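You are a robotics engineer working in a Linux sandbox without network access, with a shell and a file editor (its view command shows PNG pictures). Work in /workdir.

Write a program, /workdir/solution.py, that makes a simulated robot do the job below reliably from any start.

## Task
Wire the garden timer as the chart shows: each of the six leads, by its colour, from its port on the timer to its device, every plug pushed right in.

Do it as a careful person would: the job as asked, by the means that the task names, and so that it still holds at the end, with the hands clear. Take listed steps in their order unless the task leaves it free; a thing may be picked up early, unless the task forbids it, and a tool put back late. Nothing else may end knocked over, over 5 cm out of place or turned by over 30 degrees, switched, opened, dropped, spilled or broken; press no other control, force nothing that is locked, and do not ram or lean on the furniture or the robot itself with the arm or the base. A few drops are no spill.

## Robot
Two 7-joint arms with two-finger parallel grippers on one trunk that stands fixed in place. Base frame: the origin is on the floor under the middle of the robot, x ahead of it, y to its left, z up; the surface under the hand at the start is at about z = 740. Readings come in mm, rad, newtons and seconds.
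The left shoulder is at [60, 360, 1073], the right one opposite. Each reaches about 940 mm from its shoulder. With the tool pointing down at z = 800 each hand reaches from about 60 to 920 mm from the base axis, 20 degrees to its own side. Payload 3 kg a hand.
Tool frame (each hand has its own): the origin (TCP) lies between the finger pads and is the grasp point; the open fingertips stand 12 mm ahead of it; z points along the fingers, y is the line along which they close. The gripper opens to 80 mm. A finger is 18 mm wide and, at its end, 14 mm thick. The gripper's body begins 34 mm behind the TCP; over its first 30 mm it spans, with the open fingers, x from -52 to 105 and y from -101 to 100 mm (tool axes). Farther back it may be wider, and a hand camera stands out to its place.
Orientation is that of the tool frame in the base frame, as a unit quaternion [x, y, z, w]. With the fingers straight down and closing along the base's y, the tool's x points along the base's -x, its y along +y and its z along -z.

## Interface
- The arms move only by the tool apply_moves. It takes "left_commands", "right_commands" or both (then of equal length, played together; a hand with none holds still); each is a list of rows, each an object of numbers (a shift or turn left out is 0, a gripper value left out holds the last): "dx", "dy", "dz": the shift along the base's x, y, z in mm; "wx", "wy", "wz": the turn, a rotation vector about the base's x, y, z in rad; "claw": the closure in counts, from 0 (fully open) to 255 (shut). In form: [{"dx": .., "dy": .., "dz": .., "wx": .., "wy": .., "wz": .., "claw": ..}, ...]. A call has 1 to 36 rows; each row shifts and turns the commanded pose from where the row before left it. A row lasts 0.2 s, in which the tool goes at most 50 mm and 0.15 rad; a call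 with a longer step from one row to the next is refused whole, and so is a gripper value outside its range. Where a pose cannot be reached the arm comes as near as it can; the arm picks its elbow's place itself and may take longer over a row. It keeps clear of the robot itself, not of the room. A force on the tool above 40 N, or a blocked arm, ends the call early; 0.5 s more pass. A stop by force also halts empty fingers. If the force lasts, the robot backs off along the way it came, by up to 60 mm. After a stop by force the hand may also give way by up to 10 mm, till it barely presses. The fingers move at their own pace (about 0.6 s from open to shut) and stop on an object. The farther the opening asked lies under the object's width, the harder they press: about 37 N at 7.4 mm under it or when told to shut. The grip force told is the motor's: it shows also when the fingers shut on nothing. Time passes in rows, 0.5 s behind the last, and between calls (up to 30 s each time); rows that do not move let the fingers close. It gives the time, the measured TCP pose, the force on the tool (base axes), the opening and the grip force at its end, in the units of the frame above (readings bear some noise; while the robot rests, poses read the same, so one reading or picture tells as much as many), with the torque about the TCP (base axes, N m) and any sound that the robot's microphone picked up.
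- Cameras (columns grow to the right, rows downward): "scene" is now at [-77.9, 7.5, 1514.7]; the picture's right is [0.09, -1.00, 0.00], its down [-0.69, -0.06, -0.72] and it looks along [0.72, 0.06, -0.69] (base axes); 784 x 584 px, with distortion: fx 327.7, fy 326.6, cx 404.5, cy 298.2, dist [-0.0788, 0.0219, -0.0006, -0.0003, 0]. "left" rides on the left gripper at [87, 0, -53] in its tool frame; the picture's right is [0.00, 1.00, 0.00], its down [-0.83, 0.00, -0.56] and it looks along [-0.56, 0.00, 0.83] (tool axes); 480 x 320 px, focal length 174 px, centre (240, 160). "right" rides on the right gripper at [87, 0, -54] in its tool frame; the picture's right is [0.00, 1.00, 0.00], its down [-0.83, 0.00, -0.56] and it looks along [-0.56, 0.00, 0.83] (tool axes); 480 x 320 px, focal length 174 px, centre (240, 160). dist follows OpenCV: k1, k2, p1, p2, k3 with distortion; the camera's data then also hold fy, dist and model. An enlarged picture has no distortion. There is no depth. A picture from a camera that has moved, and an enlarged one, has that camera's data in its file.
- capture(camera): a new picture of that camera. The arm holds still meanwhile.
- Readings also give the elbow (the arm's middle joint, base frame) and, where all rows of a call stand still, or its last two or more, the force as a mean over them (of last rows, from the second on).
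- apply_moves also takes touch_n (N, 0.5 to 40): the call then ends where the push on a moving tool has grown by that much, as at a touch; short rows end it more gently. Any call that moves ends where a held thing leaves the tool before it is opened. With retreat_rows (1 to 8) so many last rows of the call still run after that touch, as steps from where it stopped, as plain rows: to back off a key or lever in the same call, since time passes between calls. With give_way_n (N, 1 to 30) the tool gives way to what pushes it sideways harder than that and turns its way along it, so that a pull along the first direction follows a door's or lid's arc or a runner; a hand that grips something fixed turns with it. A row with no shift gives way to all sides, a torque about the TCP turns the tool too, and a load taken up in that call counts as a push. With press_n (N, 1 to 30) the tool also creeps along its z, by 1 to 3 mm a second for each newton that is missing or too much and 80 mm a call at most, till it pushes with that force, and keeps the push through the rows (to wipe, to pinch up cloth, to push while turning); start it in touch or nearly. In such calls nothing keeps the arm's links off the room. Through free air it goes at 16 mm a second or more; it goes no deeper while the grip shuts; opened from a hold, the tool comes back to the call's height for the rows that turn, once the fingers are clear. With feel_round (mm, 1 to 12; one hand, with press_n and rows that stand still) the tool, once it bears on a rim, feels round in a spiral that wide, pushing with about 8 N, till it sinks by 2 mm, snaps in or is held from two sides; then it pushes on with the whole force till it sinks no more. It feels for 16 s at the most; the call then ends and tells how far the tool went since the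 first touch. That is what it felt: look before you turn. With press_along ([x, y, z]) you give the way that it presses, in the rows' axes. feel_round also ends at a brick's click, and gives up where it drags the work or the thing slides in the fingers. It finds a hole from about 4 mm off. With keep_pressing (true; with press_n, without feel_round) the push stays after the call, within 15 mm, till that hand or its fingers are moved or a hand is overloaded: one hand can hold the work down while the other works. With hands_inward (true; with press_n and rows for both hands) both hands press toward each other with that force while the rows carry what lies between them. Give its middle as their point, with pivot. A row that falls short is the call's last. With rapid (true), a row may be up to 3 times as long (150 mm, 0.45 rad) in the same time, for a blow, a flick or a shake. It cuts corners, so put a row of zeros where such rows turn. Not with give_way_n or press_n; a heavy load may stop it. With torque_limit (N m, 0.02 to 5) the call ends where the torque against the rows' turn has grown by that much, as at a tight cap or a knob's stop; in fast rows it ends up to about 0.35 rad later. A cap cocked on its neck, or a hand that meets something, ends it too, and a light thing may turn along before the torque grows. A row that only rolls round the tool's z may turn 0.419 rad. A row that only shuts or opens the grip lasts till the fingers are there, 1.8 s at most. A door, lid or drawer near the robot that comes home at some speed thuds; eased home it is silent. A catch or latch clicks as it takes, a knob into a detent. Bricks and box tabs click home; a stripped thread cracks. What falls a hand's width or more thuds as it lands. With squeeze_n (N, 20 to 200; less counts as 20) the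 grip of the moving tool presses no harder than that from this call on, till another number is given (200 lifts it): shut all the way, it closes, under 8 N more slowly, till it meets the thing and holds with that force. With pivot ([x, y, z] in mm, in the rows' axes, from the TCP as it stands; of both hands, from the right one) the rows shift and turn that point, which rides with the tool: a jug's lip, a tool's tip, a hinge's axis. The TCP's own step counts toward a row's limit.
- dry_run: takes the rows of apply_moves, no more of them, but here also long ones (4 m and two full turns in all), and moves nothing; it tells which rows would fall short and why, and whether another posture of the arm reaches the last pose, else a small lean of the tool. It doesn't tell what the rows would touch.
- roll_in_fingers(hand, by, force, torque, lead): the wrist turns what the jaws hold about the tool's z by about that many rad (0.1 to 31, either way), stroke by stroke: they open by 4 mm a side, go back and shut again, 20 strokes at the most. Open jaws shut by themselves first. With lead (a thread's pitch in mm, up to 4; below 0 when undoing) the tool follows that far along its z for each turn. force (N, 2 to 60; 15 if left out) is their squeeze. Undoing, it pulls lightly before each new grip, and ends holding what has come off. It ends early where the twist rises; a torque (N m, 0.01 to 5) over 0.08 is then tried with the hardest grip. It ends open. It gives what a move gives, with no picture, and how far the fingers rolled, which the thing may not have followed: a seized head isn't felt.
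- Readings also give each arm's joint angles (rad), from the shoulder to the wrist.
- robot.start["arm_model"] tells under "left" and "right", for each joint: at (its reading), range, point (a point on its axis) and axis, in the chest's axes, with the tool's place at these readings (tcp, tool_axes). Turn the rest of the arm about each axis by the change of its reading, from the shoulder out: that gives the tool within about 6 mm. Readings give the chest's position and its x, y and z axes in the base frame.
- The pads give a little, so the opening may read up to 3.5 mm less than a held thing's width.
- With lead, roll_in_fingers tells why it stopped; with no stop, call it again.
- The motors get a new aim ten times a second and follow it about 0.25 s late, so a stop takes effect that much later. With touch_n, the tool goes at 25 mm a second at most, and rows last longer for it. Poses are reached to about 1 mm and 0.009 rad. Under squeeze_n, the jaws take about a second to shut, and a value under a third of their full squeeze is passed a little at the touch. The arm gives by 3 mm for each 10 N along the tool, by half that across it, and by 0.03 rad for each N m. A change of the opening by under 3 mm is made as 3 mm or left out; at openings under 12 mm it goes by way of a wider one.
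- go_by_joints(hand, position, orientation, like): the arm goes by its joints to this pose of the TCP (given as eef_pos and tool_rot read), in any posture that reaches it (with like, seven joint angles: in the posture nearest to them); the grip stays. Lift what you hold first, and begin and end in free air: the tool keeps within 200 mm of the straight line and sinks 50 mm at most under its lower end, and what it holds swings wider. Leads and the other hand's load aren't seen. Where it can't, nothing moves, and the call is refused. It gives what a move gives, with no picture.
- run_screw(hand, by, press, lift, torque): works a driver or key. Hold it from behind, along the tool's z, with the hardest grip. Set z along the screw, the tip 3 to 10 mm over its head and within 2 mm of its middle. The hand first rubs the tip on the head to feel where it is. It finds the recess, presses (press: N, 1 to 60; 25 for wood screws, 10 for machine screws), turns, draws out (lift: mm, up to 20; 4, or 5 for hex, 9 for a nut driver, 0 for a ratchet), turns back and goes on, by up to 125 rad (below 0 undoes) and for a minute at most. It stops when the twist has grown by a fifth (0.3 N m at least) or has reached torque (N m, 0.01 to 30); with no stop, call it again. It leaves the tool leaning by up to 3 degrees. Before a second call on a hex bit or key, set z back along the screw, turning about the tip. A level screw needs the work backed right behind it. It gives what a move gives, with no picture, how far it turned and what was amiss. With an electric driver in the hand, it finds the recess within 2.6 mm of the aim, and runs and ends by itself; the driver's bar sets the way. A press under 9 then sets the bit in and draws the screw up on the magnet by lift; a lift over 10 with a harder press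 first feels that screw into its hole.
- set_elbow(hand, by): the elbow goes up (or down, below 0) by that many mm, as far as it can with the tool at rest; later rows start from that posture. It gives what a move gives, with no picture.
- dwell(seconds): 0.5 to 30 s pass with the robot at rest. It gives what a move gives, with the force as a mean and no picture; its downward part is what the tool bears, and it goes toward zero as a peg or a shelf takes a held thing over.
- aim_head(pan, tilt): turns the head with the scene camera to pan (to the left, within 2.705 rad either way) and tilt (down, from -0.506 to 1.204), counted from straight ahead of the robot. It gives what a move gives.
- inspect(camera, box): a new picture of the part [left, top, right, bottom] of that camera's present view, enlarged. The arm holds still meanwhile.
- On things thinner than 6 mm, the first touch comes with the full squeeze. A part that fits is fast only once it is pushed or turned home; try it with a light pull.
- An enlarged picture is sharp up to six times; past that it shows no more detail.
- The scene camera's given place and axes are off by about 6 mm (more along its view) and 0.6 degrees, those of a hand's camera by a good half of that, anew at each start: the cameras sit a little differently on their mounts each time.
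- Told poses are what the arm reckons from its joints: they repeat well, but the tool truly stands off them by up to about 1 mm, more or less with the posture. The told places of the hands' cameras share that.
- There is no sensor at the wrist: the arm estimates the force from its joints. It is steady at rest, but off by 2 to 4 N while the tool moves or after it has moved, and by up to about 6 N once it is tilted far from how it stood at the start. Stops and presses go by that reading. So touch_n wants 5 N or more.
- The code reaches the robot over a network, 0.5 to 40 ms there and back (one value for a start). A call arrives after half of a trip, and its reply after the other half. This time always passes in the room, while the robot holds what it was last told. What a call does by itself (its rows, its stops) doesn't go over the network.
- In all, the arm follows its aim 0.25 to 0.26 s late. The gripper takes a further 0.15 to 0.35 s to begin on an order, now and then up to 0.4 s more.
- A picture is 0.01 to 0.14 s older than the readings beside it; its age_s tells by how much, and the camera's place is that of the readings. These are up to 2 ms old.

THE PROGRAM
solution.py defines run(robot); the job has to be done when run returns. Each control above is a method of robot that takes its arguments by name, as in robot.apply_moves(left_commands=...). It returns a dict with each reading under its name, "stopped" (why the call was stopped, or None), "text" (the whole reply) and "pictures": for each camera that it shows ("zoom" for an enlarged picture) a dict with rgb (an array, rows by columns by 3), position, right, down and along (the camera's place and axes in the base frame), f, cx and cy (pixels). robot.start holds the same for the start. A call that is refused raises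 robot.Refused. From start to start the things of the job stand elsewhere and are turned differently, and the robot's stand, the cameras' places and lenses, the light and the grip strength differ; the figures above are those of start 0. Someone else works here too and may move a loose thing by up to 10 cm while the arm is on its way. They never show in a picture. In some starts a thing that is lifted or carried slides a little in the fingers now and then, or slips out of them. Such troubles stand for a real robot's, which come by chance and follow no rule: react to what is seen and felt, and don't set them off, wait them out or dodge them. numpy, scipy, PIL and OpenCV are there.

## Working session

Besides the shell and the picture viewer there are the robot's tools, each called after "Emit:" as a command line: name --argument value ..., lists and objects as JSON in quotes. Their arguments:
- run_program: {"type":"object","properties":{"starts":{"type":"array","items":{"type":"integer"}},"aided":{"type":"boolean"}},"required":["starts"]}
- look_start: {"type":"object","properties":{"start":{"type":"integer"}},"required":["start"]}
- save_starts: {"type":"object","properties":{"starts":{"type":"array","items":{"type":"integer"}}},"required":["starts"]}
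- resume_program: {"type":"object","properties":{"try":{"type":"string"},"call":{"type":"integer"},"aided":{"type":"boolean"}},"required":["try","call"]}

Start 0 reads:
t: 0.0
left_eef_pos: [517.0, 326.8, 1103.3]
left_tool_rot: [-0.001, 1.0, 0.0, 0.001]
left_contact_force: [0.0, 0.0, 0.0]
left_moment: [0.0, 0.0, 0.0]
left_finger_gap: 79.9
left_grip_force: 0.0
left_joint angles: [-0.007, -0.295, 0.073, 2.306, 0.024, 1.129, 0.054]
left_elbow: [46.8, 354.2, 1399.1]
right_eef_pos: [516.5, -152.8, 1059.7]
right_tool_rot: [0.0, 1.0, 0.0, 0.0]
right_contact_force: [0.0, 0.0, 0.0]
right_moment: [0.0, 0.0, 0.0]
right_finger_gap: 79.9
right_grip_force: 0.0
right_joint angles: [0.323, -0.126, 0.099, 2.244, 0.014, 1.021, 0.415]
right_elbow: [96.9, -339.0, 1397.0]
chest position: [0.1, -0.0, 1072.9]
chest axes: [[1.0, -0.0002, 0.0], [0.0002, 1.0, 0.0], [0.0, 0.0, 1.0]]
head pan, tilt: [0.087, 0.764]
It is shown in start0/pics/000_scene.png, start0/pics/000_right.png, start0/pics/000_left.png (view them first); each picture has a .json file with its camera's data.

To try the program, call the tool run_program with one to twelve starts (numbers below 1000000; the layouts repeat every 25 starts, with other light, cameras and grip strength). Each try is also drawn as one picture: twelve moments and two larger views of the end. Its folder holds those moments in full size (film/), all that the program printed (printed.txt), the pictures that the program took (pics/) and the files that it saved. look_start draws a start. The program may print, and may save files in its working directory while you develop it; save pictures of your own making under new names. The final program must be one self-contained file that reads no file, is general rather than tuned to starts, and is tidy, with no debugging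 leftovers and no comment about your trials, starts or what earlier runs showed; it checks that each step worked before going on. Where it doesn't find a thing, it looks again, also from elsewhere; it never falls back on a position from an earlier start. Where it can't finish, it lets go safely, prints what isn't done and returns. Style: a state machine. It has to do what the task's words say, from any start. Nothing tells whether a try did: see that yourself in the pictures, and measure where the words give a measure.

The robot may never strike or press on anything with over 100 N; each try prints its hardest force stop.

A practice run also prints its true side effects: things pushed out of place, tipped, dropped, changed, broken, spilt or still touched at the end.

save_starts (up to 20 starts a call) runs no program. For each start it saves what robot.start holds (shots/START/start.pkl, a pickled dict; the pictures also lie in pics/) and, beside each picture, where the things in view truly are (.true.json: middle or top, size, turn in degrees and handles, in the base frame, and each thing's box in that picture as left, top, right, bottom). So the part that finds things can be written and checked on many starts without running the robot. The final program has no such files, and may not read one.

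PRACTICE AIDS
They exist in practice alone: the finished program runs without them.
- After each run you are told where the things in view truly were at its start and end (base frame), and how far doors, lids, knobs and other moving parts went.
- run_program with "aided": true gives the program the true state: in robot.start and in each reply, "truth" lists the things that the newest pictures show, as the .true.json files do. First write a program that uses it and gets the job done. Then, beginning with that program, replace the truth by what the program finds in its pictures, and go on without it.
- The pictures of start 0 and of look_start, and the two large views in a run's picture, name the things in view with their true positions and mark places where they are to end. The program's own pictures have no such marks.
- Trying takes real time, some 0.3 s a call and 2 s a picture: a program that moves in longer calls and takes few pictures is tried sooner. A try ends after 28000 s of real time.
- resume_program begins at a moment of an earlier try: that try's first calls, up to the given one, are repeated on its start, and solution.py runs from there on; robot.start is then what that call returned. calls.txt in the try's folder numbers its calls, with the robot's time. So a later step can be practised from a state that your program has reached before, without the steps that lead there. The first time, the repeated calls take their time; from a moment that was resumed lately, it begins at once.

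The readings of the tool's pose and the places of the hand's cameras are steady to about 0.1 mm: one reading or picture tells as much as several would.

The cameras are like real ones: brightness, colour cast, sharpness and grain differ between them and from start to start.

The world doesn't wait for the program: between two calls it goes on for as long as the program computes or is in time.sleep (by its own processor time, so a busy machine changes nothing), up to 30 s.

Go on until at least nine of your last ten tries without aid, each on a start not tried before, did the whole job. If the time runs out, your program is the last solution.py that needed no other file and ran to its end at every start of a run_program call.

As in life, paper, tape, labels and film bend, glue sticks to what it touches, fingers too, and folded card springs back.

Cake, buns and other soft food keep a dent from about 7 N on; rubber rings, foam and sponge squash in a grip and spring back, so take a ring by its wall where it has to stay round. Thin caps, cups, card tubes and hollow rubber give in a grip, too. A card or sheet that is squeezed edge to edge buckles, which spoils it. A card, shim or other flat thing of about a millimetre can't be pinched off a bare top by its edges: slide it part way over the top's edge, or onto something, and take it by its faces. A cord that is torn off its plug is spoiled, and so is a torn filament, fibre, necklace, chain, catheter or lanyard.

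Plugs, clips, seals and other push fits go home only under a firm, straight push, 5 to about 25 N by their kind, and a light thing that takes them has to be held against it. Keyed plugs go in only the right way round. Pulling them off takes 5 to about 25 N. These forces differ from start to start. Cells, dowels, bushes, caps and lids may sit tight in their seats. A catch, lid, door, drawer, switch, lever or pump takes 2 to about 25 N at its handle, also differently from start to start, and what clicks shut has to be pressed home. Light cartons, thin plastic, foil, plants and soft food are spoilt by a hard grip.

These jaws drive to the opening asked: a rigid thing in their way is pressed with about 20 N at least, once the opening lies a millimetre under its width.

```bash
cd /workdir; ls -laR . | head -50; cat start0/pics/*.json; nproc; free -g; python3 -c "import cv2, scipy, numpy; print(cv2.__version__, scipy.__version__, numpy.__version__)"
```

```text
.:
total 16
drwxr-xr-x  4 agent agent 4096 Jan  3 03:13 .
drwxr-xr-x 22 root  root  4096 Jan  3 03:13 ..
drwxr-xr-x  2 agent agent 4096 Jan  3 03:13 pics
drwxr-xr-x  3 agent agent 4096 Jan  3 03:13 start0

./pics:
total 8
drwxr-xr-x 2 agent agent 4096 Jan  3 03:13 .
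drwxr-xr-x 4 agent agent 4096 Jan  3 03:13 ..

./start0:
total 12
drwxr-xr-x 3 agent agent 4096 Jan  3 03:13 .
drwxr-xr-x 4 agent agent 4096 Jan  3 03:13 ..
drwxr-xr-x 2 agent agent 4096 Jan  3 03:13 pics

./start0/pics:
total 1100
drwxr-xr-x 2 agent agent   4096 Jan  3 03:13 .
drwxr-xr-x 3 agent agent   4096 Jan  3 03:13 ..
-rw-r--r-- 1 agent agent    194 Jan  1  1970 000_left.json
-rw-r--r-- 1 agent agent 242343 Jan  1  1970 000_left.png
-rw-r--r-- 1 agent agent    195 Jan  1  1970 000_right.json
-rw-r--r-- 1 agent agent 208940 Jan  1  1970 000_right.png
-rw-r--r-- 1 agent agent    273 Jan  1  1970 000_scene.json
-rw-r--r-- 1 agent agent 646538 Jan  1  1970 000_scene.png
{"position": [430.7, 326.0, 1157.2], "right": [-0.0012, 1.0, -0.0019], "down": [0.8256, 0.002, 0.5642], "along": [0.5642, -0.0009, -0.8256], "f": 174.2, "cx": 240.0, "cy": 160.0, "age_s": 0.048}{"position": [429.7, -151.8, 1113.0], "right": [0.0016, 1.0, -0.0006], "down": [0.8259, -0.001, 0.5638], "along": [0.5638, -0.0014, -0.8259], "f": 174.2, "cx": 240.0, "cy": 160.0, "age_s": 0.018}{"position": [-77.9, 7.5, 1514.7], "right": [0.0868, -0.9962, 0.0], "down": [-0.6897, -0.0601, -0.7216], "along": [0.7189, 0.0626, -0.6923], "f": 327.7, "cx": 404.5, "cy": 298.2, "fy": 326.6, "dist": [-0.0788, 0.0219, -0.0006, -0.0003, 0], "model": "radial", "age_s": 0.04}2
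               total        used        free      shared  buff/cache   available
Mem:               3           0           3           0           0           3
Swap:              0           0           0
4.12.0 1.16.1 2.3.5
```

View /workdir/start0/pics/000_scene.png

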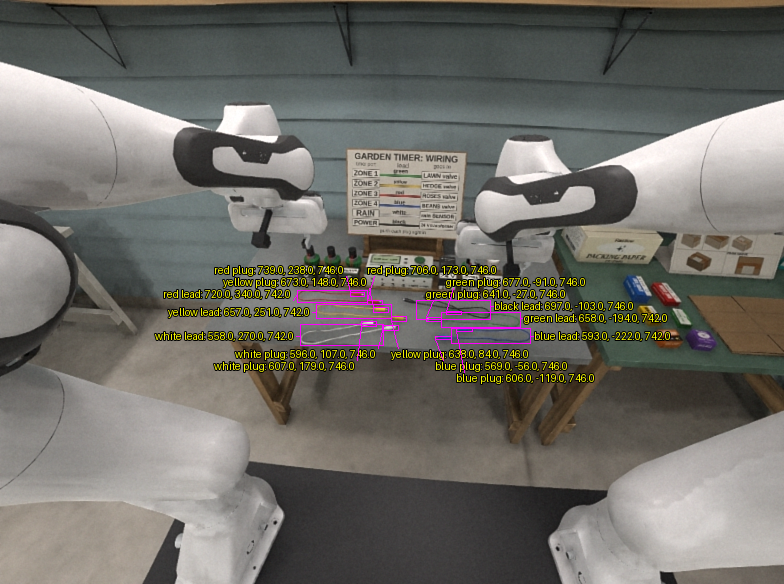

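View /workdir/start0/pics/000_right.png

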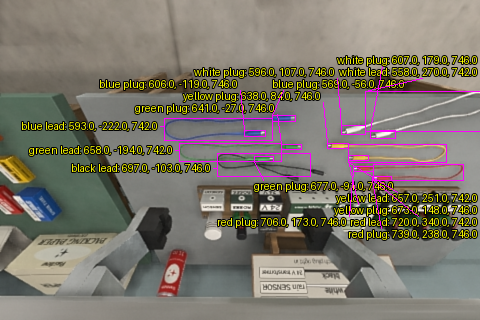

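View /workdir/start0/pics/000_left.png

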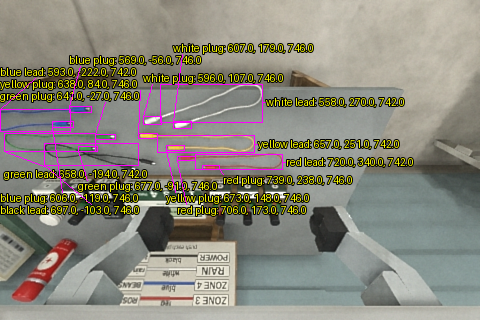

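Emit:
save_starts --starts '[0,1,2,3,4,5,6,7,8,9,10,11]'

```text
shots/0: start.pkl, pics/000_scene.true.json, pics/000_right.true.json, pics/000_left.true.json
shots/1: start.pkl, pics/000_scene.true.json, pics/000_right.true.json, pics/000_left.true.json
shots/2: start.pkl, pics/000_scene.true.json, pics/000_right.true.json, pics/000_left.true.json
shots/3: start.pkl, pics/000_scene.true.json, pics/000_right.true.json, pics/000_left.true.json
shots/4: start.pkl, pics/000_scene.true.json, pics/000_right.true.json, pics/000_left.true.json
shots/5: start.pkl, pics/000_scene.true.json, pics/000_right.true.json, pics/000_left.true.json
shots/6: start.pkl, pics/000_scene.true.json, pics/000_right.true.json, pics/000_left.true.json
shots/7: start.pkl, pics/000_scene.true.json, pics/000_right.true.json, pics/000_left.true.json
shots/8: start.pkl, pics/000_scene.true.json, pics/000_right.true.json, pics/000_left.true.json
shots/9: start.pkl, pics/000_scene.true.json, pics/000_right.true.json, pics/000_left.true.json
shots/10: start.pkl, pics/000_scene.true.json, pics/000_right.true.json, pics/000_left.true.json
shots/11: start.pkl, pics/000_scene.true.json, pics/000_right.true.json, pics/000_left.true.json
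```

Emit:
look_start --start 1

```text
t: 0.0
left_eef_pos: [490.8, 150.6, 1016.1]
left_tool_rot: [0.0, 1.0, 0.0, 0.0]
left_contact_force: [0.0, 0.0, 0.0]
left_moment: [0.0, 0.0, 0.0]
left_finger_gap: 80.0
left_grip_force: 0.0
left_joint angles: [0.368, -0.136, 0.084, 2.377, 0.014, 0.901, 0.442]
left_elbow: [93.2, 340.1, 1396.9]
right_eef_pos: [499.3, -315.5, 1058.9]
right_tool_rot: [0.001, 1.0, 0.0, 0.0]
right_contact_force: [0.0, 0.0, 0.0]
right_moment: [0.0, 0.0, 0.0]
right_finger_gap: 80.0
right_grip_force: 0.1
right_joint angles: [0.016, -0.305, 0.082, 2.433, 0.03, 1.012, 0.079]
right_elbow: [42.8, -353.9, 1398.9]
chest position: [0.2, -0.0, 1072.9]
chest axes: [[1.0, -0.0002, 0.0], [0.0002, 1.0, 0.0], [0.0, 0.0, 1.0]]
head pan, tilt: [-0.161, 0.761]
pictures: runs/002_start1/pics/000_scene.png, runs/002_start1/pics/000_right.png, runs/002_start1/pics/000_left.png
```

```bash
cd /workdir; ls -R shots/0; cat shots/0/pics/000_scene.true.json; echo; python3 -c "
import pickle
d=pickle.load(open('shots/0/start.pkl','rb'))
for k,v in d.items():
    if k=='pictures':
        for c,p in v.items(): print(c,{a:(b if a!='rgb' else b.shape) for a,b in p.items()})
    else: print(k,':',v)
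"
```

```text
shots/0:
pics
start.pkl

shots/0/pics:
000_left.json
000_left.png
000_left.true.json
000_right.json
000_right.png
000_right.true.json
000_scene.json
000_scene.png
000_scene.true.json
{"time_s": 0.0, "things": [{"name": "green lead", "centre": [658.0, -194.0, 742.0], "corners": [[673.0, -296.0, 742.0], [641.0, -50.0, 746.0], [641.0, -50.0, 746.0], [645.0, -297.0, 742.0]], "top_z": 746.0, "box": [441, 312, 520, 327]}, {"name": "green plug", "centre": [641.0, -27.0, 746.0], "size": [12.0, 12.0, 50.0], "yaw": 174.0, "tilt": 90, "foot_top_z": [740.0, 752.0], "box": [426, 317, 441, 321]}, {"name": "green plug", "centre": [677.0, -91.0, 746.0], "size": [12.0, 12.0, 50.0], "yaw": -162.0, "tilt": 89, "foot_top_z": [740.0, 753.0], "box": [446, 311, 461, 314]}, {"name": "yellow lead", "centre": [657.0, 251.0, 742.0], "corners": [[679.0, 351.0, 742.0], [649.0, 356.0, 742.0], [639.0, 107.0, 746.0], [639.0, 107.0, 746.0]], "top_z": 746.0, "box": [316, 304, 391, 318]}, {"name": "yellow plug", "centre": [638.0, 84.0, 746.0], "size": [12.0, 12.0, 50.0], "yaw": 172.0, "tilt": 90, "foot_top_z": [740.0, 752.0], "box": [391, 316, 406, 321]}, {"name": "yellow plug", "centre": [673.0, 148.0, 746.0], "size": [12.0, 12.0, 50.0], "yaw": 175.0, "tilt": 90, "foot_top_z": [740.0, 752.0], "box": [373, 307, 388, 312]}, {"name": "red lead", "centre": [720.0, 340.0, 742.0], "corners": [[706.0, 196.0, 746.0], [739.0, 437.0, 742.0], [703.0, 437.0, 742.0], [706.0, 196.0, 746.0]], "top_z": 746.0, "box": [297, 290, 367, 302]}, {"name": "red plug", "centre": [706.0, 173.0, 746.0], "size": [12.0, 12.0, 50.0], "yaw": 177.0, "tilt": 90, "foot_top_z": [740.0, 752.0], "box": [367, 300, 382, 304]}, {"name": "red plug", "centre": [739.0, 238.0, 746.0], "size": [12.0, 12.0, 50.0], "yaw": 5.0, "tilt": 90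, "foot_top_z": [740.0, 752.0], "box": [350, 292, 364, 296]}, {"name": "blue lead", "centre": [593.0, -222.0, 742.0], "corners": [[615.0, -320.0, 742.0], [570.0, -78.0, 746.0], [570.0, -78.0, 746.0], [587.0, -321.0, 742.0]], "top_z": 746.0, "box": [451, 328, 530, 343]}, {"name": "blue plug", "centre": [569.0, -56.0, 746.0], "size": [12.0, 12.0, 50.0], "yaw": 47.0, "tilt": 90, "foot_top_z": [740.0, 752.0], "box": [435, 336, 451, 339]}, {"name": "blue plug", "centre": [606.0, -119.0, 746.0], "size": [12.0, 12.0, 50.0], "yaw": 129.0, "tilt": 90, "foot_top_z": [740.0, 752.0], "box": [456, 328, 472, 331]}, {"name": "white lead", "centre": [558.0, 270.0, 742.0], "corners": [[589.0, 128.0, 746.0], [547.0, 370.0, 742.0], [517.0, 364.0, 742.0], [589.0, 128.0, 746.0]], "top_z": 746.0, "box": [300, 324, 383, 345]}, {"name": "white plug", "centre": [596.0, 107.0, 746.0], "size": [12.0, 12.0, 50.0], "yaw": -167.0, "tilt": 90, "foot_top_z": [740.0, 752.0], "box": [382, 325, 398, 330]}, {"name": "white plug", "centre": [607.0, 179.0, 746.0], "size": [12.0, 12.0, 50.0], "yaw": -165.0, "tilt": 90, "foot_top_z": [740.0, 752.0], "box": [361, 321, 376, 326]}, {"name": "black lead", "centre": [697.0, -103.0, 746.0], "corners": [[714.0, 36.0, 746.0], [714.0, 36.0, 746.0], [668.0, -201.0, 744.0], [693.0, -206.0, 746.0]], "top_z": 749.0, "box": [416, 300, 490, 319]}]}
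stopped : None
text : t: 0.0
left_eef_pos: [517.0, 326.8, 1103.3]
left_tool_rot: [-0.001, 1.0, 0.0, 0.001]
left_contact_force: [0.0, 0.0, 0.0]
left_moment: [0.0, 0.0, 0.0]
left_finger_gap: 79.9
left_grip_force: 0.0
left_joint angles: [-0.007, -0.295, 0.073, 2.306, 0.024, 1.129, 0.054]
left_elbow: [46.8, 354.2, 1399.1]
right_eef_pos: [516.5, -152.8, 1059.7]
right_tool_rot: [0.0, 1.0, 0.0, 0.0]
right_contact_force: [0.0, 0.0, 0.0]
right_moment: [0.0, 0.0, 0.0]
right_finger_gap: 79.9
right_grip_force: 0.0
right_joint angles: [0.323, -0.126, 0.099, 2.244, 0.014, 1.021, 0.415]
right_elbow: [96.9, -339.0, 1397.0]
chest position: [0.1, -0.0, 1072.9]
chest axes: [[1.0, -0.0002, 0.0], [0.0002, 1.0, 0.0], [0.0, 0.0, 1.0]]
head pan, tilt: [0.087, 0.764]
t : 0.0
left_eef_pos : [517.0, 326.8, 1103.3]
left_tool_rot : [-0.001, 1.0, 0.0, 0.001]
left_contact_force : [0.0, 0.0, 0.0]
left_moment : [0.0, 0.0, 0.0]
left_finger_gap : 79.9
left_grip_force : 0.0
left_joint angles : [-0.007, -0.295, 0.073, 2.306, 0.024, 1.129, 0.054]
left_elbow : [46.8, 354.2, 1399.1]
right_eef_pos : [516.5, -152.8, 1059.7]
right_tool_rot : [0.0, 1.0, 0.0, 0.0]
right_contact_force : [0.0, 0.0, 0.0]
right_moment : [0.0, 0.0, 0.0]
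right_finger_gap : 79.9
right_grip_force : 0.0
right_joint angles : [0.323, -0.126, 0.099, 2.244, 0.014, 1.021, 0.415]
right_elbow : [96.9, -339.0, 1397.0]
chest position : [0.1, -0.0, 1072.9]
chest axes : [[1.0, -0.0002, 0.0], [0.0002, 1.0, 0.0], [0.0, 0.0, 1.0]]
head pan, tilt : [0.087, 0.764]
scene {'position': array([ -77.9,    7.5, 1514.7]), 'right': array([ 0.0868, -0.9962,  0.    ]), 'down': array([-0.6897, -0.0601, -0.7216]), 'along': array([ 0.7189,  0.0626, -0.6923]), 'f': 327.7, 'cx': 404.5, 'cy': 298.2, 'fy': 326.6, 'dist': array([-0.0788,  0.0219, -0.0006, -0.0003,  0.    ]), 'model': 'radial', 'age_s': 0.04, 'rgb': (584, 784, 3)}
right {'position': array([ 429.7, -151.8, 1113. ]), 'right': array([ 1.6e-03,  1.0e+00, -6.0e-04]), 'down': array([ 0.8259, -0.001 ,  0.5638]), 'along': array([ 0.5638, -0.0014, -0.8259]), 'f': 174.2, 'cx': 240.0, 'cy': 160.0, 'age_s': 0.018, 'rgb': (320, 480, 3)}
left {'position': array([ 430.7,  326. , 1157.2]), 'right': array([-0.0012,  1.    , -0.0019]), 'down': array([0.8256, 0.002 , 0.5642]), 'along': array([ 0.5642, -0.0009, -0.8256]), 'f': 174.2, 'cx': 240.0, 'cy': 160.0, 'age_s': 0.048, 'rgb': (320, 480, 3)}
arm_model : {'left': {'at': [-0.00698, -0.29444, 0.07313, 2.30488, 0.02426, 1.12958, 0.0548], 'range': [[-2.86234, 2.86234], [-1.72788, 1.72788], [-2.86234, 2.86234], [0.10472, 3.03687], [-2.86234, 2.86234], [-0.57596, 3.12414], [-3.64774, 2.07694]], 'point': [[60.0, 360.0, 0.0], [60.0, 360.0, 0.0], [-31.7, 359.4, 302.4], [47.1, 353.9, 326.3], [429.0, 331.7, 237.2], [429.0, 331.7, 237.2], [516.9, 327.0, 130.3]], 'axis': [[0.0, 0.0, -1.0], [-0.0071, 1.0, 0.0], [0.2902, 0.0021, -0.957], [0.0629, 0.9978, 0.0212], [-0.9034, 0.0479, 0.4262], [0.0526, 0.9986, -0.0007], [-0.0009, 0.0008, 1.0]], 'slides': [False, False, False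, False, False, False, False], 'tcp': [517.0, 326.9, 30.3], 'tool_axes': [[-1.0, -0.0022, -0.0009], [-0.0022, 1.0, -0.0008], [0.0009, -0.0008, -1.0]]}, 'right': {'at': [0.32358, -0.12514, 0.09966, 2.24449, 0.01466, 1.02084, 0.41539], 'range': [[-2.86234, 2.86234], [-1.72788, 1.72788], [-2.86234, 2.86234], [0.10472, 3.03687], [-2.86234, 2.86234], [-0.57596, 3.12414], [-3.64774, 2.07694]], 'point': [[60.0, -360.0, 0.0], [60.0, -360.0, 0.0], [22.6, -372.5, 313.5], [97.2, -338.8, 323.8], [435.9, -188.3, 193.7], [435.9, -188.3, 193.7], [516.5, -152.8, 86.7]], 'axis': [[0.0, 0.0, 1.0], [-0.318, 0.9481, 0.0], [-0.1183, -0.0397, 0.9922], [-0.4101, 0.912, -0.0124], [0.7805, 0.3439, -0.5221], [-0.4031, 0.9152, 0.0001], [0.0006, 0.0004, -1.0]], 'slides': [False, False, False, False, False, False, False], 'tcp': [516.5, -152.8, -13.3], 'tool_axes': [[-1.0, 0.0005, -0.0006], [0.0005, 1.0, 0.0004], [0.0006, 0.0004, -1.0]]}}
```

View /workdir/runs/002_start1/pics/000_scene.png

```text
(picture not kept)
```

```bash
cd /workdir; mkdir -p dev/v; cat > dev/m1.py <<'E'
import pickle,cv2,numpy as np,sys
ims=[]
for s in range(12):
    d=pickle.load(open(f'shots/{s}/start.pkl','rb'))
    im=d['pictures']['scene']['rgb'][110:390,220:600]
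    im=cv2.resize(im,None,fx=1.7,fy=1.7,interpolation=cv2.INTER_CUBIC)
    cv2.putText(im,str(s),(5,25),0,1,(255,0,0),2)
    ims.append(im)
    print(s,d['left_eef_pos'],d['right_eef_pos'],d['head pan, tilt'],d['chest position'],d['pictures']['scene']['position'],d['pictures']['left']['f'],d['pictures']['right']['f'])
for k in range(2):
    m=np.vstack([np.hstack(ims[k*6+i*3:k*6+i*3+3]) for i in range(2)])
    cv2.imwrite(f'dev/v/m{k}.png',m[...,::-1])
E
python3 dev/m1.py
```

```text
0 [517.0, 326.8, 1103.3] [516.5, -152.8, 1059.7] [0.087, 0.764] [0.1, -0.0, 1072.9] [ -77.9    7.5 1514.7] 174.2 174.2
1 [490.8, 150.6, 1016.1] [499.3, -315.5, 1058.9] [-0.161, 0.761] [0.2, -0.0, 1072.9] [ -78.5  -13.9 1514.9] 174.2 174.2
2 [615.4, 191.2, 1030.7] [570.8, -291.6, 1105.6] [-0.07, 0.742] [0.0, 0.1, 1073.1] [ -76.7   -6.2 1516.7] 174.2 174.2
3 [527.6, 283.6, 1014.3] [509.5, -178.8, 1114.4] [0.056, 0.773] [0.0, -0.2, 1072.9] [ -78.1    4.9 1514. ] 174.2 174.2
4 [574.8, 258.8, 1052.3] [594.8, -323.5, 1088.4] [-0.012, 0.759] [0.1, 0.0, 1072.8] [-7.7300e+01 -1.0000e+00  1.5151e+03] 174.2 174.2
5 [491.0, 228.5, 1031.2] [511.4, -232.5, 1059.5] [0.019, 0.761] [-0.1, -0.0, 1073.0] [ -77.4    1.7 1515. ] 174.2 174.2
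6 [527.6, 148.3, 1089.9] [538.3, -289.8, 1108.1] [-0.147, 0.831] [-0.2, 0.1, 1072.9] [ -81.8  -12.  1509. ] 174.2 174.2
7 [479.3, 215.0, 1070.4] [508.3, -149.5, 1107.8] [0.002, 0.754] [-0.1, -0.1, 1073.0] [-7.7000e+01  1.0000e-01  1.5155e+03] 174.2 174.2
8 [630.5, 258.6, 1025.9] [498.3, -181.4, 1023.5] [-0.169, 0.822] [-0.0, 0.1, 1073.0] [ -81.6  -14.1 1509.8] 174.2 174.2
9 [546.1, 255.3, 1098.5] [514.3, -129.8, 1016.8] [0.044, 0.768] [-0.1, 0.1, 1073.1] [ -77.8    3.8 1514.4] 174.2 174.2
10 [462.9, 290.8, 1088.3] [661.9, -162.8, 1089.1] [0.075, 0.745] [-0.0, -0.2, 1073.0] [ -76.9    6.6 1516.4] 174.2 174.2
11 [583.9, 99.6, 1117.6] [431.3, -314.7, 1087.8] [-0.127, 0.785] [0.0, 0.0, 1072.9] [ -79.2  -10.8 1512.8] 174.2 174.2
```

View /workdir/dev/v/m0.png

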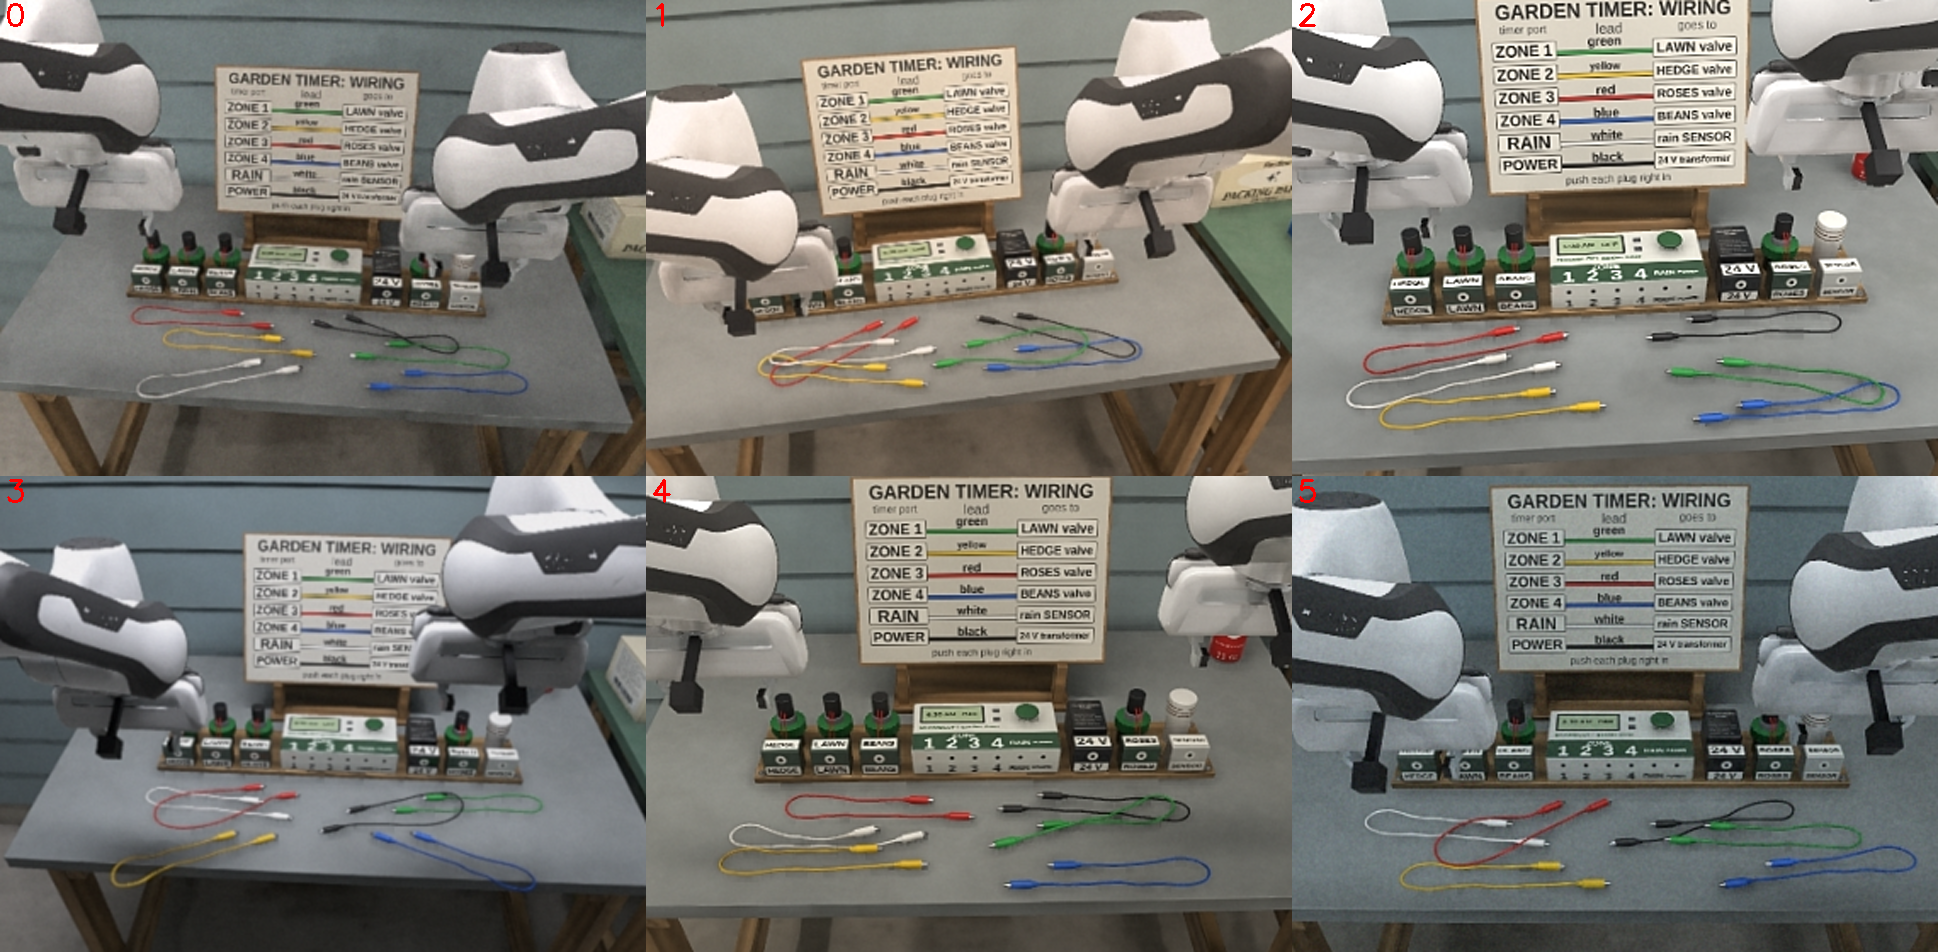

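View /workdir/dev/v/m1.png

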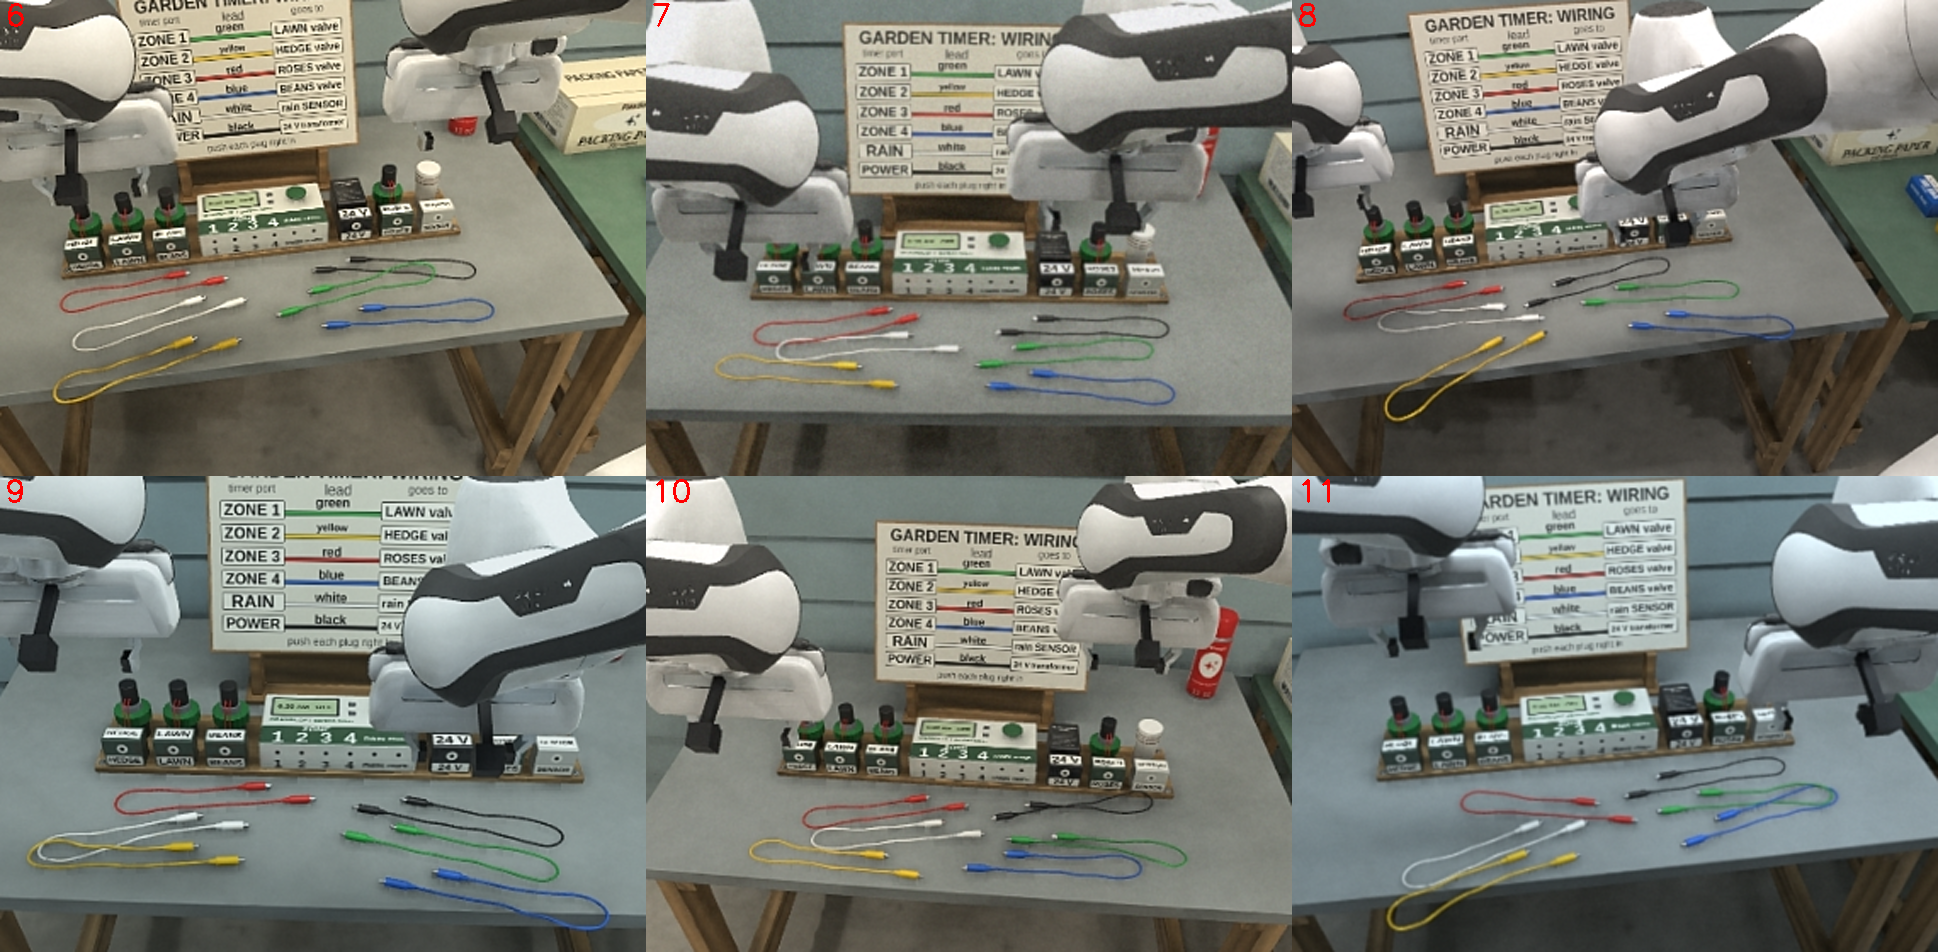

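```bash
cd /workdir; cat > solution.py <<'E'
import numpy as np, pickle, time, json
def run(robot):
    s=robot.start
    print([ (t['name']) for t in s.get('truth',[])] if isinstance(s.get('truth'),list) else s.get('truth'))
    def mv(l,r):
        l=np.array(l,float); r=np.array(r,float)
        n=int(np.ceil(max(np.linalg.norm(l),np.linalg.norm(r))/45))
        return robot.apply_moves(left_commands=[dict(dx=l[0]/n,dy=l[1]/n,dz=l[2]/n)]*n,right_commands=[dict(dx=r[0]/n,dy=r[1]/n,dz=r[2]/n)]*n)
    out=[]
    r=mv(np.array([450,450,1050])-s['left_eef_pos'],np.array([450,-450,1050])-s['right_eef_pos'])
    print(r['text']); print(r.keys(), r.get('pictures',{}).keys())
    r=robot.capture(camera='scene'); out.append(r); print(r['text']); print(r.get('truth'))
    for box in ([290,230,420,330],[370,230,500,330],[340,140,480,240],[290,280,420,360],[410,280,540,360]):
        r=robot.inspect(camera='scene',box=box); out.append(r)
        print({k:(v if k!='rgb' else v.shape) for k,v in r['pictures']['zoom'].items()})
    r=mv(np.array([700,200,850])-r['left_eef_pos'],np.array([700,-100,850])-r['right_eef_pos'])
    out.append(r)
    for c in ('left','right'):
        r=robot.capture(camera=c); out.append(r); print(r.get('truth'))
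        r=robot.inspect(camera=c,box=[160,100,320,210]); out.append(r)
        print({k:(v if k!='rgb' else v.shape) for k,v in r['pictures']['zoom'].items()})
        r=robot.inspect(camera=c,box=[0,0,480,320]); out.append(r)
        print({k:(v if k!='rgb' else v.shape) for k,v in r['pictures']['zoom'].items()})
    print(r['text'])
    pickle.dump(out,open('out.pkl','wb'))
E
```

```text
(no output)
```

Emit:
run_program --starts '[0]' --aided true

```text
start 0: the program crashed; ended at 2 s after 7 calls; force stops 0; side effects: none; picture: runs/003_start0/film.png
truly, at the start (base frame, mm): green lead middle [658.0, -194.0, 742.0]; green plug middle [641.0, -27.0, 746.0], turned 174.0 degrees; green plug middle [677.0, -91.0, 746.0], turned -162.0 degrees; yellow lead middle [657.0, 251.0, 742.0]; yellow plug middle [638.0, 84.0, 746.0], turned 172.0 degrees; yellow plug middle [673.0, 148.0, 746.0], turned 175.0 degrees; red lead middle [720.0, 340.0, 742.0]; red plug middle [706.0, 173.0, 746.0], turned 177.0 degrees; red plug middle [739.0, 238.0, 746.0], turned 5.0 degrees; blue lead middle [593.0, -222.0, 742.0]; blue plug middle [569.0, -56.0, 746.0], turned 47.0 degrees; blue plug middle [606.0, -119.0, 746.0], turned 129.0 degrees; white lead middle [558.0, 270.0, 742.0]; white plug middle [596.0, 107.0, 746.0], turned -167.0 degrees; white plug middle [607.0, 179.0, 746.0], turned -165.0 degrees; black lead middle [697.0, -103.0, 746.0]
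truly, at the end (base frame, mm): green lead middle [658.0, -194.0, 742.0]; green plug middle [641.0, -27.0, 746.0], turned 174.0 degrees; green plug middle [677.0, -91.0, 746.0], turned -162.0 degrees; yellow lead middle [657.0, 251.0, 742.0]; yellow plug middle [638.0, 84.0, 746.0], turned 172.0 degrees; yellow plug middle [673.0, 148.0, 746.0], turned 175.0 degrees; red lead middle [720.0, 340.0, 742.0]; red plug middle [706.0, 173.0, 746.0], turned 177.0 degrees; red plug middle [739.0, 238.0, 746.0], turned 5.0 degrees; blue lead middle [593.0, -222.0, 742.0]; blue plug middle [569.0, -56.0, 746.0], turned 47.0 degrees; blue plug middle [606.0, -119.0, 746.0], turned 129.0 degrees; white lead middle [558.0, 270.0, 742.0]; white plug middle [596.0, 107.0, 746.0], turned -167.0 degrees; white plug middle [607.0, 179.0, 746.0], turned -165.0 degrees; black lead middle [697.0, -103.0, 746.0]
': [606.0, -119.0, 746.0], 'size': [12.0, 12.0, 50.0], 'yaw': 129.0, 'tilt': 90, 'foot_top_z': [740.0, 752.0]}, {'name': 'white lead', 'centre': [558.0, 270.0, 742.0], 'corners': [[589.0, 128.0, 746.0], [547.0, 370.0, 742.0], [517.0, 364.0, 742.0], [589.0, 128.0, 746.0]], 'top_z': 746.0}, {'name': 'white plug', 'centre': [596.0, 107.0, 746.0], 'size': [12.0, 12.0, 50.0], 'yaw': -167.0, 'tilt': 90, 'foot_top_z': [740.0, 752.0]}, {'name': 'white plug', 'centre': [607.0, 179.0, 746.0], 'size': [12.0, 12.0, 50.0], 'yaw': -165.0, 'tilt': 90, 'foot_top_z': [740.0, 752.0]}, {'name': 'black lead', 'centre': [697.0, -103.0, 746.0], 'corners': [[714.0, 36.0, 746.0], [714.0, 36.0, 746.0], [668.0, -201.0, 744.0], [693.0, -206.0, 746.0]], 'top_z': 749.0}]
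{'position': array([ -77.9,    7.5, 1514.7]), 'right': array([ 0.0869, -0.9962,  0.    ]), 'down': array([-0.6897, -0.0602, -0.7216]), 'along': array([ 0.7189,  0.0627, -0.6923]), 'f': 1889.3, 'cx': 681.2, 'cy': 398.9, 'age_s': 0.031, 'rgb': (585, 784, 3)}
{'position': array([ -77.9,    7.6, 1514.7]), 'right': array([ 0.0869, -0.9962,  0.    ]), 'down': array([-0.6897, -0.0602, -0.7216]), 'along': array([ 0.7188,  0.0627, -0.6923]), 'f': 1892.7, 'cx': 213.3, 'cy': 399.1, 'age_s': 0.047, 'rgb': (585, 784, 3)}
{'position': array([ -77.9,    7.6, 1514.7]), 'right': array([ 0.087 , -0.9962,  0.    ]), 'down': array([-0.6897, -0.0602, -0.7216]), 'along': array([ 0.7189,  0.0627, -0.6923]), 'f': 1796.7, 'cx': 360.7, 'cy': 897.2, 'age_s': 0.031, 'rgb': (585, 784, 3)}
{'position': array([ -77.9,    7.5, 1514.7]), 'right': array([ 0.087 , -0.9962,  0.    ]), 'down': array([-0.6897, -0.0602, -0.7216]), 'along': array([ 0.7189,  0.0627, -0.6923]), 'f': 1955.0, 'cx': 691.3, 'cy': 159.8, 'age_s': 0.048, 'rgb': (585, 784, 3)}
{'position': array([ -77.9,    7.5, 1514.7]), 'right': array([ 0.087 , -0.9962,  0.    ]), 'down': array([-0.6897, -0.0602, -0.7216]), 'along': array([ 0.7189,  0.0628, -0.6923]), 'f': 1941.8, 'cx': -32.6, 'cy': 160.2, 'age_s': 0.021, 'rgb': (585, 784, 3)}
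Traceback (most recent call last):
  File "solution.py", line 16, in run
    r=mv(np.array([700,200,850])-r['left_eef_pos'],np.array([700,-100,850])-r['right_eef_pos'])
                                 ~^^^^^^^^^^^^^^^^
KeyError: 'left_eef_pos'
```

```bash
cd /workdir; cat runs/003_start0/printed.txt | cut -c1-600 | head -60; cat runs/003_start0/calls.txt; ls -R runs/003_start0
cat > solution.py <<'E'
import numpy as np, pickle, time, json
def run(robot):
    s=robot.start
    def mv(l,r):
        l=np.array(l,float); r=np.array(r,float)
        n=int(np.ceil(max(np.linalg.norm(l),np.linalg.norm(r))/45))
        return robot.apply_moves(left_commands=[dict(dx=l[0]/n,dy=l[1]/n,dz=l[2]/n)]*n,right_commands=[dict(dx=r[0]/n,dy=r[1]/n,dz=r[2]/n)]*n)
    out=[]
    t=time.time()
    r=mv(np.array([700,200,850])-s['left_eef_pos'],np.array([700,-100,850])-s['right_eef_pos'])
    print(time.time()-t, r['t'])
    out.append(r)
    for c in ('left','right'):
        t=time.time()
        r=robot.capture(camera=c); out.append(r); print(r.keys(), r['text'], time.time()-t)
        r=robot.inspect(camera=c,box=[160,100,320,210]); out.append(r)
        print({k:(v if k!='rgb' else v.shape) for k,v in r['pictures']['zoom'].items()}, time.time()-t)
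        r=robot.inspect(camera=c,box=[0,0,480,320]); out.append(r)
        print({k:(v if k!='rgb' else v.shape) for k,v in r['pictures']['zoom'].items()}, time.time()-t)
    print(r['text'])
    pickle.dump(out,open('out.pkl','wb'))
E
```

```text
['green lead', 'green plug', 'green plug', 'yellow lead', 'yellow plug', 'yellow plug', 'red lead', 'red plug', 'red plug', 'blue lead', 'blue plug', 'blue plug', 'white lead', 'white plug', 'white plug', 'black lead']
t: 2.1
left_eef_pos: [449.9, 449.8, 1050.6]
left_tool_rot: [-0.001, 1.0, -0.001, 0.001]
left_contact_force: [0.3, -0.3, -0.2]
left_moment: [0.0, 0.08, 0.0]
left_finger_gap: 79.9
left_grip_force: 0.1
left_joint angles: [-0.12, -0.431, -0.101, 2.567, -0.049, 1.002, -0.187]
left_elbow: [2.1, 360.9, 1393.9]
right_eef_pos: [449.5, -450.3, 1049.5]
right_tool_rot: [0.0, 1.0, 0.001, 0.001]
right_contact_force: [0.1, 0.7, -0.2]
right_moment: [0.03, -0.01, 0.08]
right_finger_gap: 79.9
right_grip_force: 0.0
right_joint angles: [0.042, -0.442, -0.258, 2.567, -0.129, 1.005, -0.124]
right_elbow: [-2.0, -383.9, 1393.0]
left joints allow a turn about the tool's z of: [4.189, -3.142]
right joints allow a turn about the tool's z of: [3.142, -4.189]
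chest position: [0.0, -0.1, 1072.9]
chest axes: [[1.0, -0.0001, 0.0], [0.0001, 1.0, 0.0], [0.0, 0.0, 1.0]]
head pan, tilt: [0.087, 0.764]
dict_keys(['stopped', 'text', 't', 'left_eef_pos', 'left_tool_rot', 'left_contact_force', 'left_moment', 'left_finger_gap', 'left_grip_force', 'left_joint angles', 'left_elbow', 'right_eef_pos', 'right_tool_rot', 'right_contact_force', 'right_moment', 'right_finger_gap', 'right_grip_force', 'right_joint angles', 'right_elbow', "left joints allow a turn about the tool's z of", "right joints allow a turn about the tool's z of", 'chest position', 'chest axes', 'head pan, tilt', 'truth', 'pictures']) dict_keys([])
taken
[{'name': 'green lead', 'centre': [658.0, -194.0, 742.0], 'corners': [[673.0, -296.0, 742.0], [641.0, -50.0, 746.0], [641.0, -50.0, 746.0], [645.0, -297.0, 742.0]], 'top_z': 746.0}, {'name': 'green plug', 'centre': [641.0, -27.0, 746.0], 'size': [12.0, 12.0, 50.0], 'yaw': 174.0, 'tilt': 90, 'foot_top_z': [740.0, 752.0]}, {'name': 'green plug', 'centre': [677.0, -91.0, 746.0], 'size': [12.0, 12.0, 50.0], 'yaw': -162.0, 'tilt': 89, 'foot_top_z': [740.0, 753.0]}, {'name': 'yellow lead', 'centre': [657.0, 251.0, 742.0], 'corners': [[679.0, 351.0, 742.0], [649.0, 356.0, 742.0], [639.0, 107.0, 746.0
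{'position': array([ -77.9,    7.5, 1514.7]), 'right': array([ 0.0869, -0.9962,  0.    ]), 'down': array([-0.6897, -0.0602, -0.7216]), 'along': array([ 0.7189,  0.0627, -0.6923]), 'f': 1889.3, 'cx': 681.2, 'cy': 398.9, 'age_s': 0.031, 'rgb': (585, 784, 3)}
{'position': array([ -77.9,    7.6, 1514.7]), 'right': array([ 0.0869, -0.9962,  0.    ]), 'down': array([-0.6897, -0.0602, -0.7216]), 'along': array([ 0.7188,  0.0627, -0.6923]), 'f': 1892.7, 'cx': 213.3, 'cy': 399.1, 'age_s': 0.047, 'rgb': (585, 784, 3)}
{'position': array([ -77.9,    7.6, 1514.7]), 'right': array([ 0.087 , -0.9962,  0.    ]), 'down': array([-0.6897, -0.0602, -0.7216]), 'along': array([ 0.7189,  0.0627, -0.6923]), 'f': 1796.7, 'cx': 360.7, 'cy': 897.2, 'age_s': 0.031, 'rgb': (585, 784, 3)}
{'position': array([ -77.9,    7.5, 1514.7]), 'right': array([ 0.087 , -0.9962,  0.    ]), 'down': array([-0.6897, -0.0602, -0.7216]), 'along': array([ 0.7189,  0.0627, -0.6923]), 'f': 1955.0, 'cx': 691.3, 'cy': 159.8, 'age_s': 0.048, 'rgb': (585, 784, 3)}
{'position': array([ -77.9,    7.5, 1514.7]), 'right': array([ 0.087 , -0.9962,  0.    ]), 'down': array([-0.6897, -0.0602, -0.7216]), 'along': array([ 0.7189,  0.0628, -0.6923]), 'f': 1941.8, 'cx': -32.6, 'cy': 160.2, 'age_s': 0.021, 'rgb': (585, 784, 3)}
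Traceback (most recent call last):
  File "solution.py", line 16, in run
    r=mv(np.array([700,200,850])-r['left_eef_pos'],np.array([700,-100,850])-r['right_eef_pos'])
                                 ~^^^^^^^^^^^^^^^^
KeyError: 'left_eef_pos'
1 2.1 s apply_moves
2 2.1 s capture
3 2.2 s inspect
4 2.2 s inspect
5 2.3 s inspect
6 2.3 s inspect
7 2.4 s inspect
runs/003_start0:
calls.txt
film
film.png
pics
printed.txt
solution.py

runs/003_start0/film:
00_0s.png
01_0s.png
02_0s.png
03_2s.png
04_2s.png
05_2s.png
06_2s.png
07_2s.png
08_2s.png
09_2s.png
10_2s.png
11_2s.png

runs/003_start0/pics:
000_left.json
000_left.png
000_right.json
000_right.png
000_scene.json
000_scene.png
002_scene.json
002_scene.png
003_zoom.json
003_zoom.png
004_zoom.json
004_zoom.png
005_zoom.json
005_zoom.png
006_zoom.json
006_zoom.png
007_zoom.json
007_zoom.png
```

Emit:
run_program --starts '[0]' --aided true

```text
start 0: the program ran to its end; ended at 2 s after 7 calls; force stops 0; side effects: none; picture: runs/004_start0/film.png
truly, at the start (base frame, mm): green lead middle [658.0, -194.0, 742.0]; green plug middle [641.0, -27.0, 746.0], turned 174.0 degrees; green plug middle [677.0, -91.0, 746.0], turned -162.0 degrees; yellow lead middle [657.0, 251.0, 742.0]; yellow plug middle [638.0, 84.0, 746.0], turned 172.0 degrees; yellow plug middle [673.0, 148.0, 746.0], turned 175.0 degrees; red lead middle [720.0, 340.0, 742.0]; red plug middle [706.0, 173.0, 746.0], turned 177.0 degrees; red plug middle [739.0, 238.0, 746.0], turned 5.0 degrees; blue lead middle [593.0, -222.0, 742.0]; blue plug middle [569.0, -56.0, 746.0], turned 47.0 degrees; blue plug middle [606.0, -119.0, 746.0], turned 129.0 degrees; white lead middle [558.0, 270.0, 742.0]; white plug middle [596.0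, 107.0, 746.0], turned -167.0 degrees; white plug middle [607.0, 179.0, 746.0], turned -165.0 degrees; black lead middle [697.0, -103.0, 746.0]
truly, at the end (base frame, mm): green lead middle [658.0, -194.0, 742.0]; green plug middle [641.0, -27.0, 746.0], turned 174.0 degrees; green plug middle [677.0, -91.0, 746.0], turned -162.0 degrees; yellow lead middle [657.0, 251.0, 742.0]; yellow plug middle [638.0, 84.0, 746.0], turned 172.0 degrees; yellow plug middle [673.0, 148.0, 746.0], turned 175.0 degrees; red lead middle [720.0, 340.0, 742.0]; red plug middle [706.0, 173.0, 746.0], turned 177.0 degrees; red plug middle [739.0, 238.0, 746.0], turned 5.0 degrees; blue lead middle [593.0, -222.0, 742.0]; blue plug middle [569.0, -56.0, 746.0], turned 47.0 degrees; blue plug middle [606.0, -119.0, 746.0], turned 129.0 degrees; white lead middle [558.0, 270.0, 742.0]; white plug middle [596.0, 107.0, 746.0], turned -167.0 degrees; white plug middle [607.0, 179.0, 746.0], turned -165.0 degrees; black lead middle [697.0, -103.0, 746.0]
0.9719185829162598 2.2
dict_keys(['stopped', 'text', 'taken', 'truth', 'pictures']) taken 0.37369537353515625
{'position': array([614.1, 197.9, 903.9]), 'right': array([-6.e-04,  1.e+00, -1.e-04]), 'down': array([8.269e-01, 5.000e-04, 5.624e-01]), 'along': array([ 5.624e-01,  3.000e-04, -8.269e-01]), 'f': 506.7, 'cx': 240.0, 'cy': 174.5, 'age_s': 0.046, 'rgb': (320, 480, 3)} 0.5890343189239502
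{'position': array([614. , 197.9, 903.5]), 'right': array([-4.e-04,  1.e+00, -5.e-04]), 'down': array([8.269e-01, 7.000e-04, 5.624e-01]), 'along': array([ 5.623e-01, -1.000e-04, -8.269e-01]), 'f': 174.2, 'cx': 240.0, 'cy': 160.0, 'age_s': 0.019, 'rgb': (320, 480, 3)} 0.7882366180419922
dict_keys(['stopped', 'text', 'taken', 'truth', 'pictures']) taken 0.20888996124267578
{'position': array([612.9, -99.2, 903.3]), 'right': array([ 0.0016,  1.    , -0.0012]), 'down': array([ 8.266e-01, -6.000e-04,  5.628e-01]), 'along': array([ 0.5628, -0.0019, -0.8266]), 'f': 506.7, 'cx': 240.0, 'cy': 174.5, 'age_s': 0.026, 'rgb': (320, 480, 3)} 0.4103682041168213
{'position': array([612.7, -99.1, 903.4]), 'right': array([ 0.0016,  1.    , -0.0011]), 'down': array([ 8.264e-01, -7.000e-04,  5.631e-01]), 'along': array([ 0.5631, -0.0018, -0.8264]), 'f': 174.2, 'cx': 240.0, 'cy': 160.0, 'age_s': 0.032, 'rgb': (320, 480, 3)} 0.5981500148773193
1.00 times; it has an f, cx and cy of its own
```

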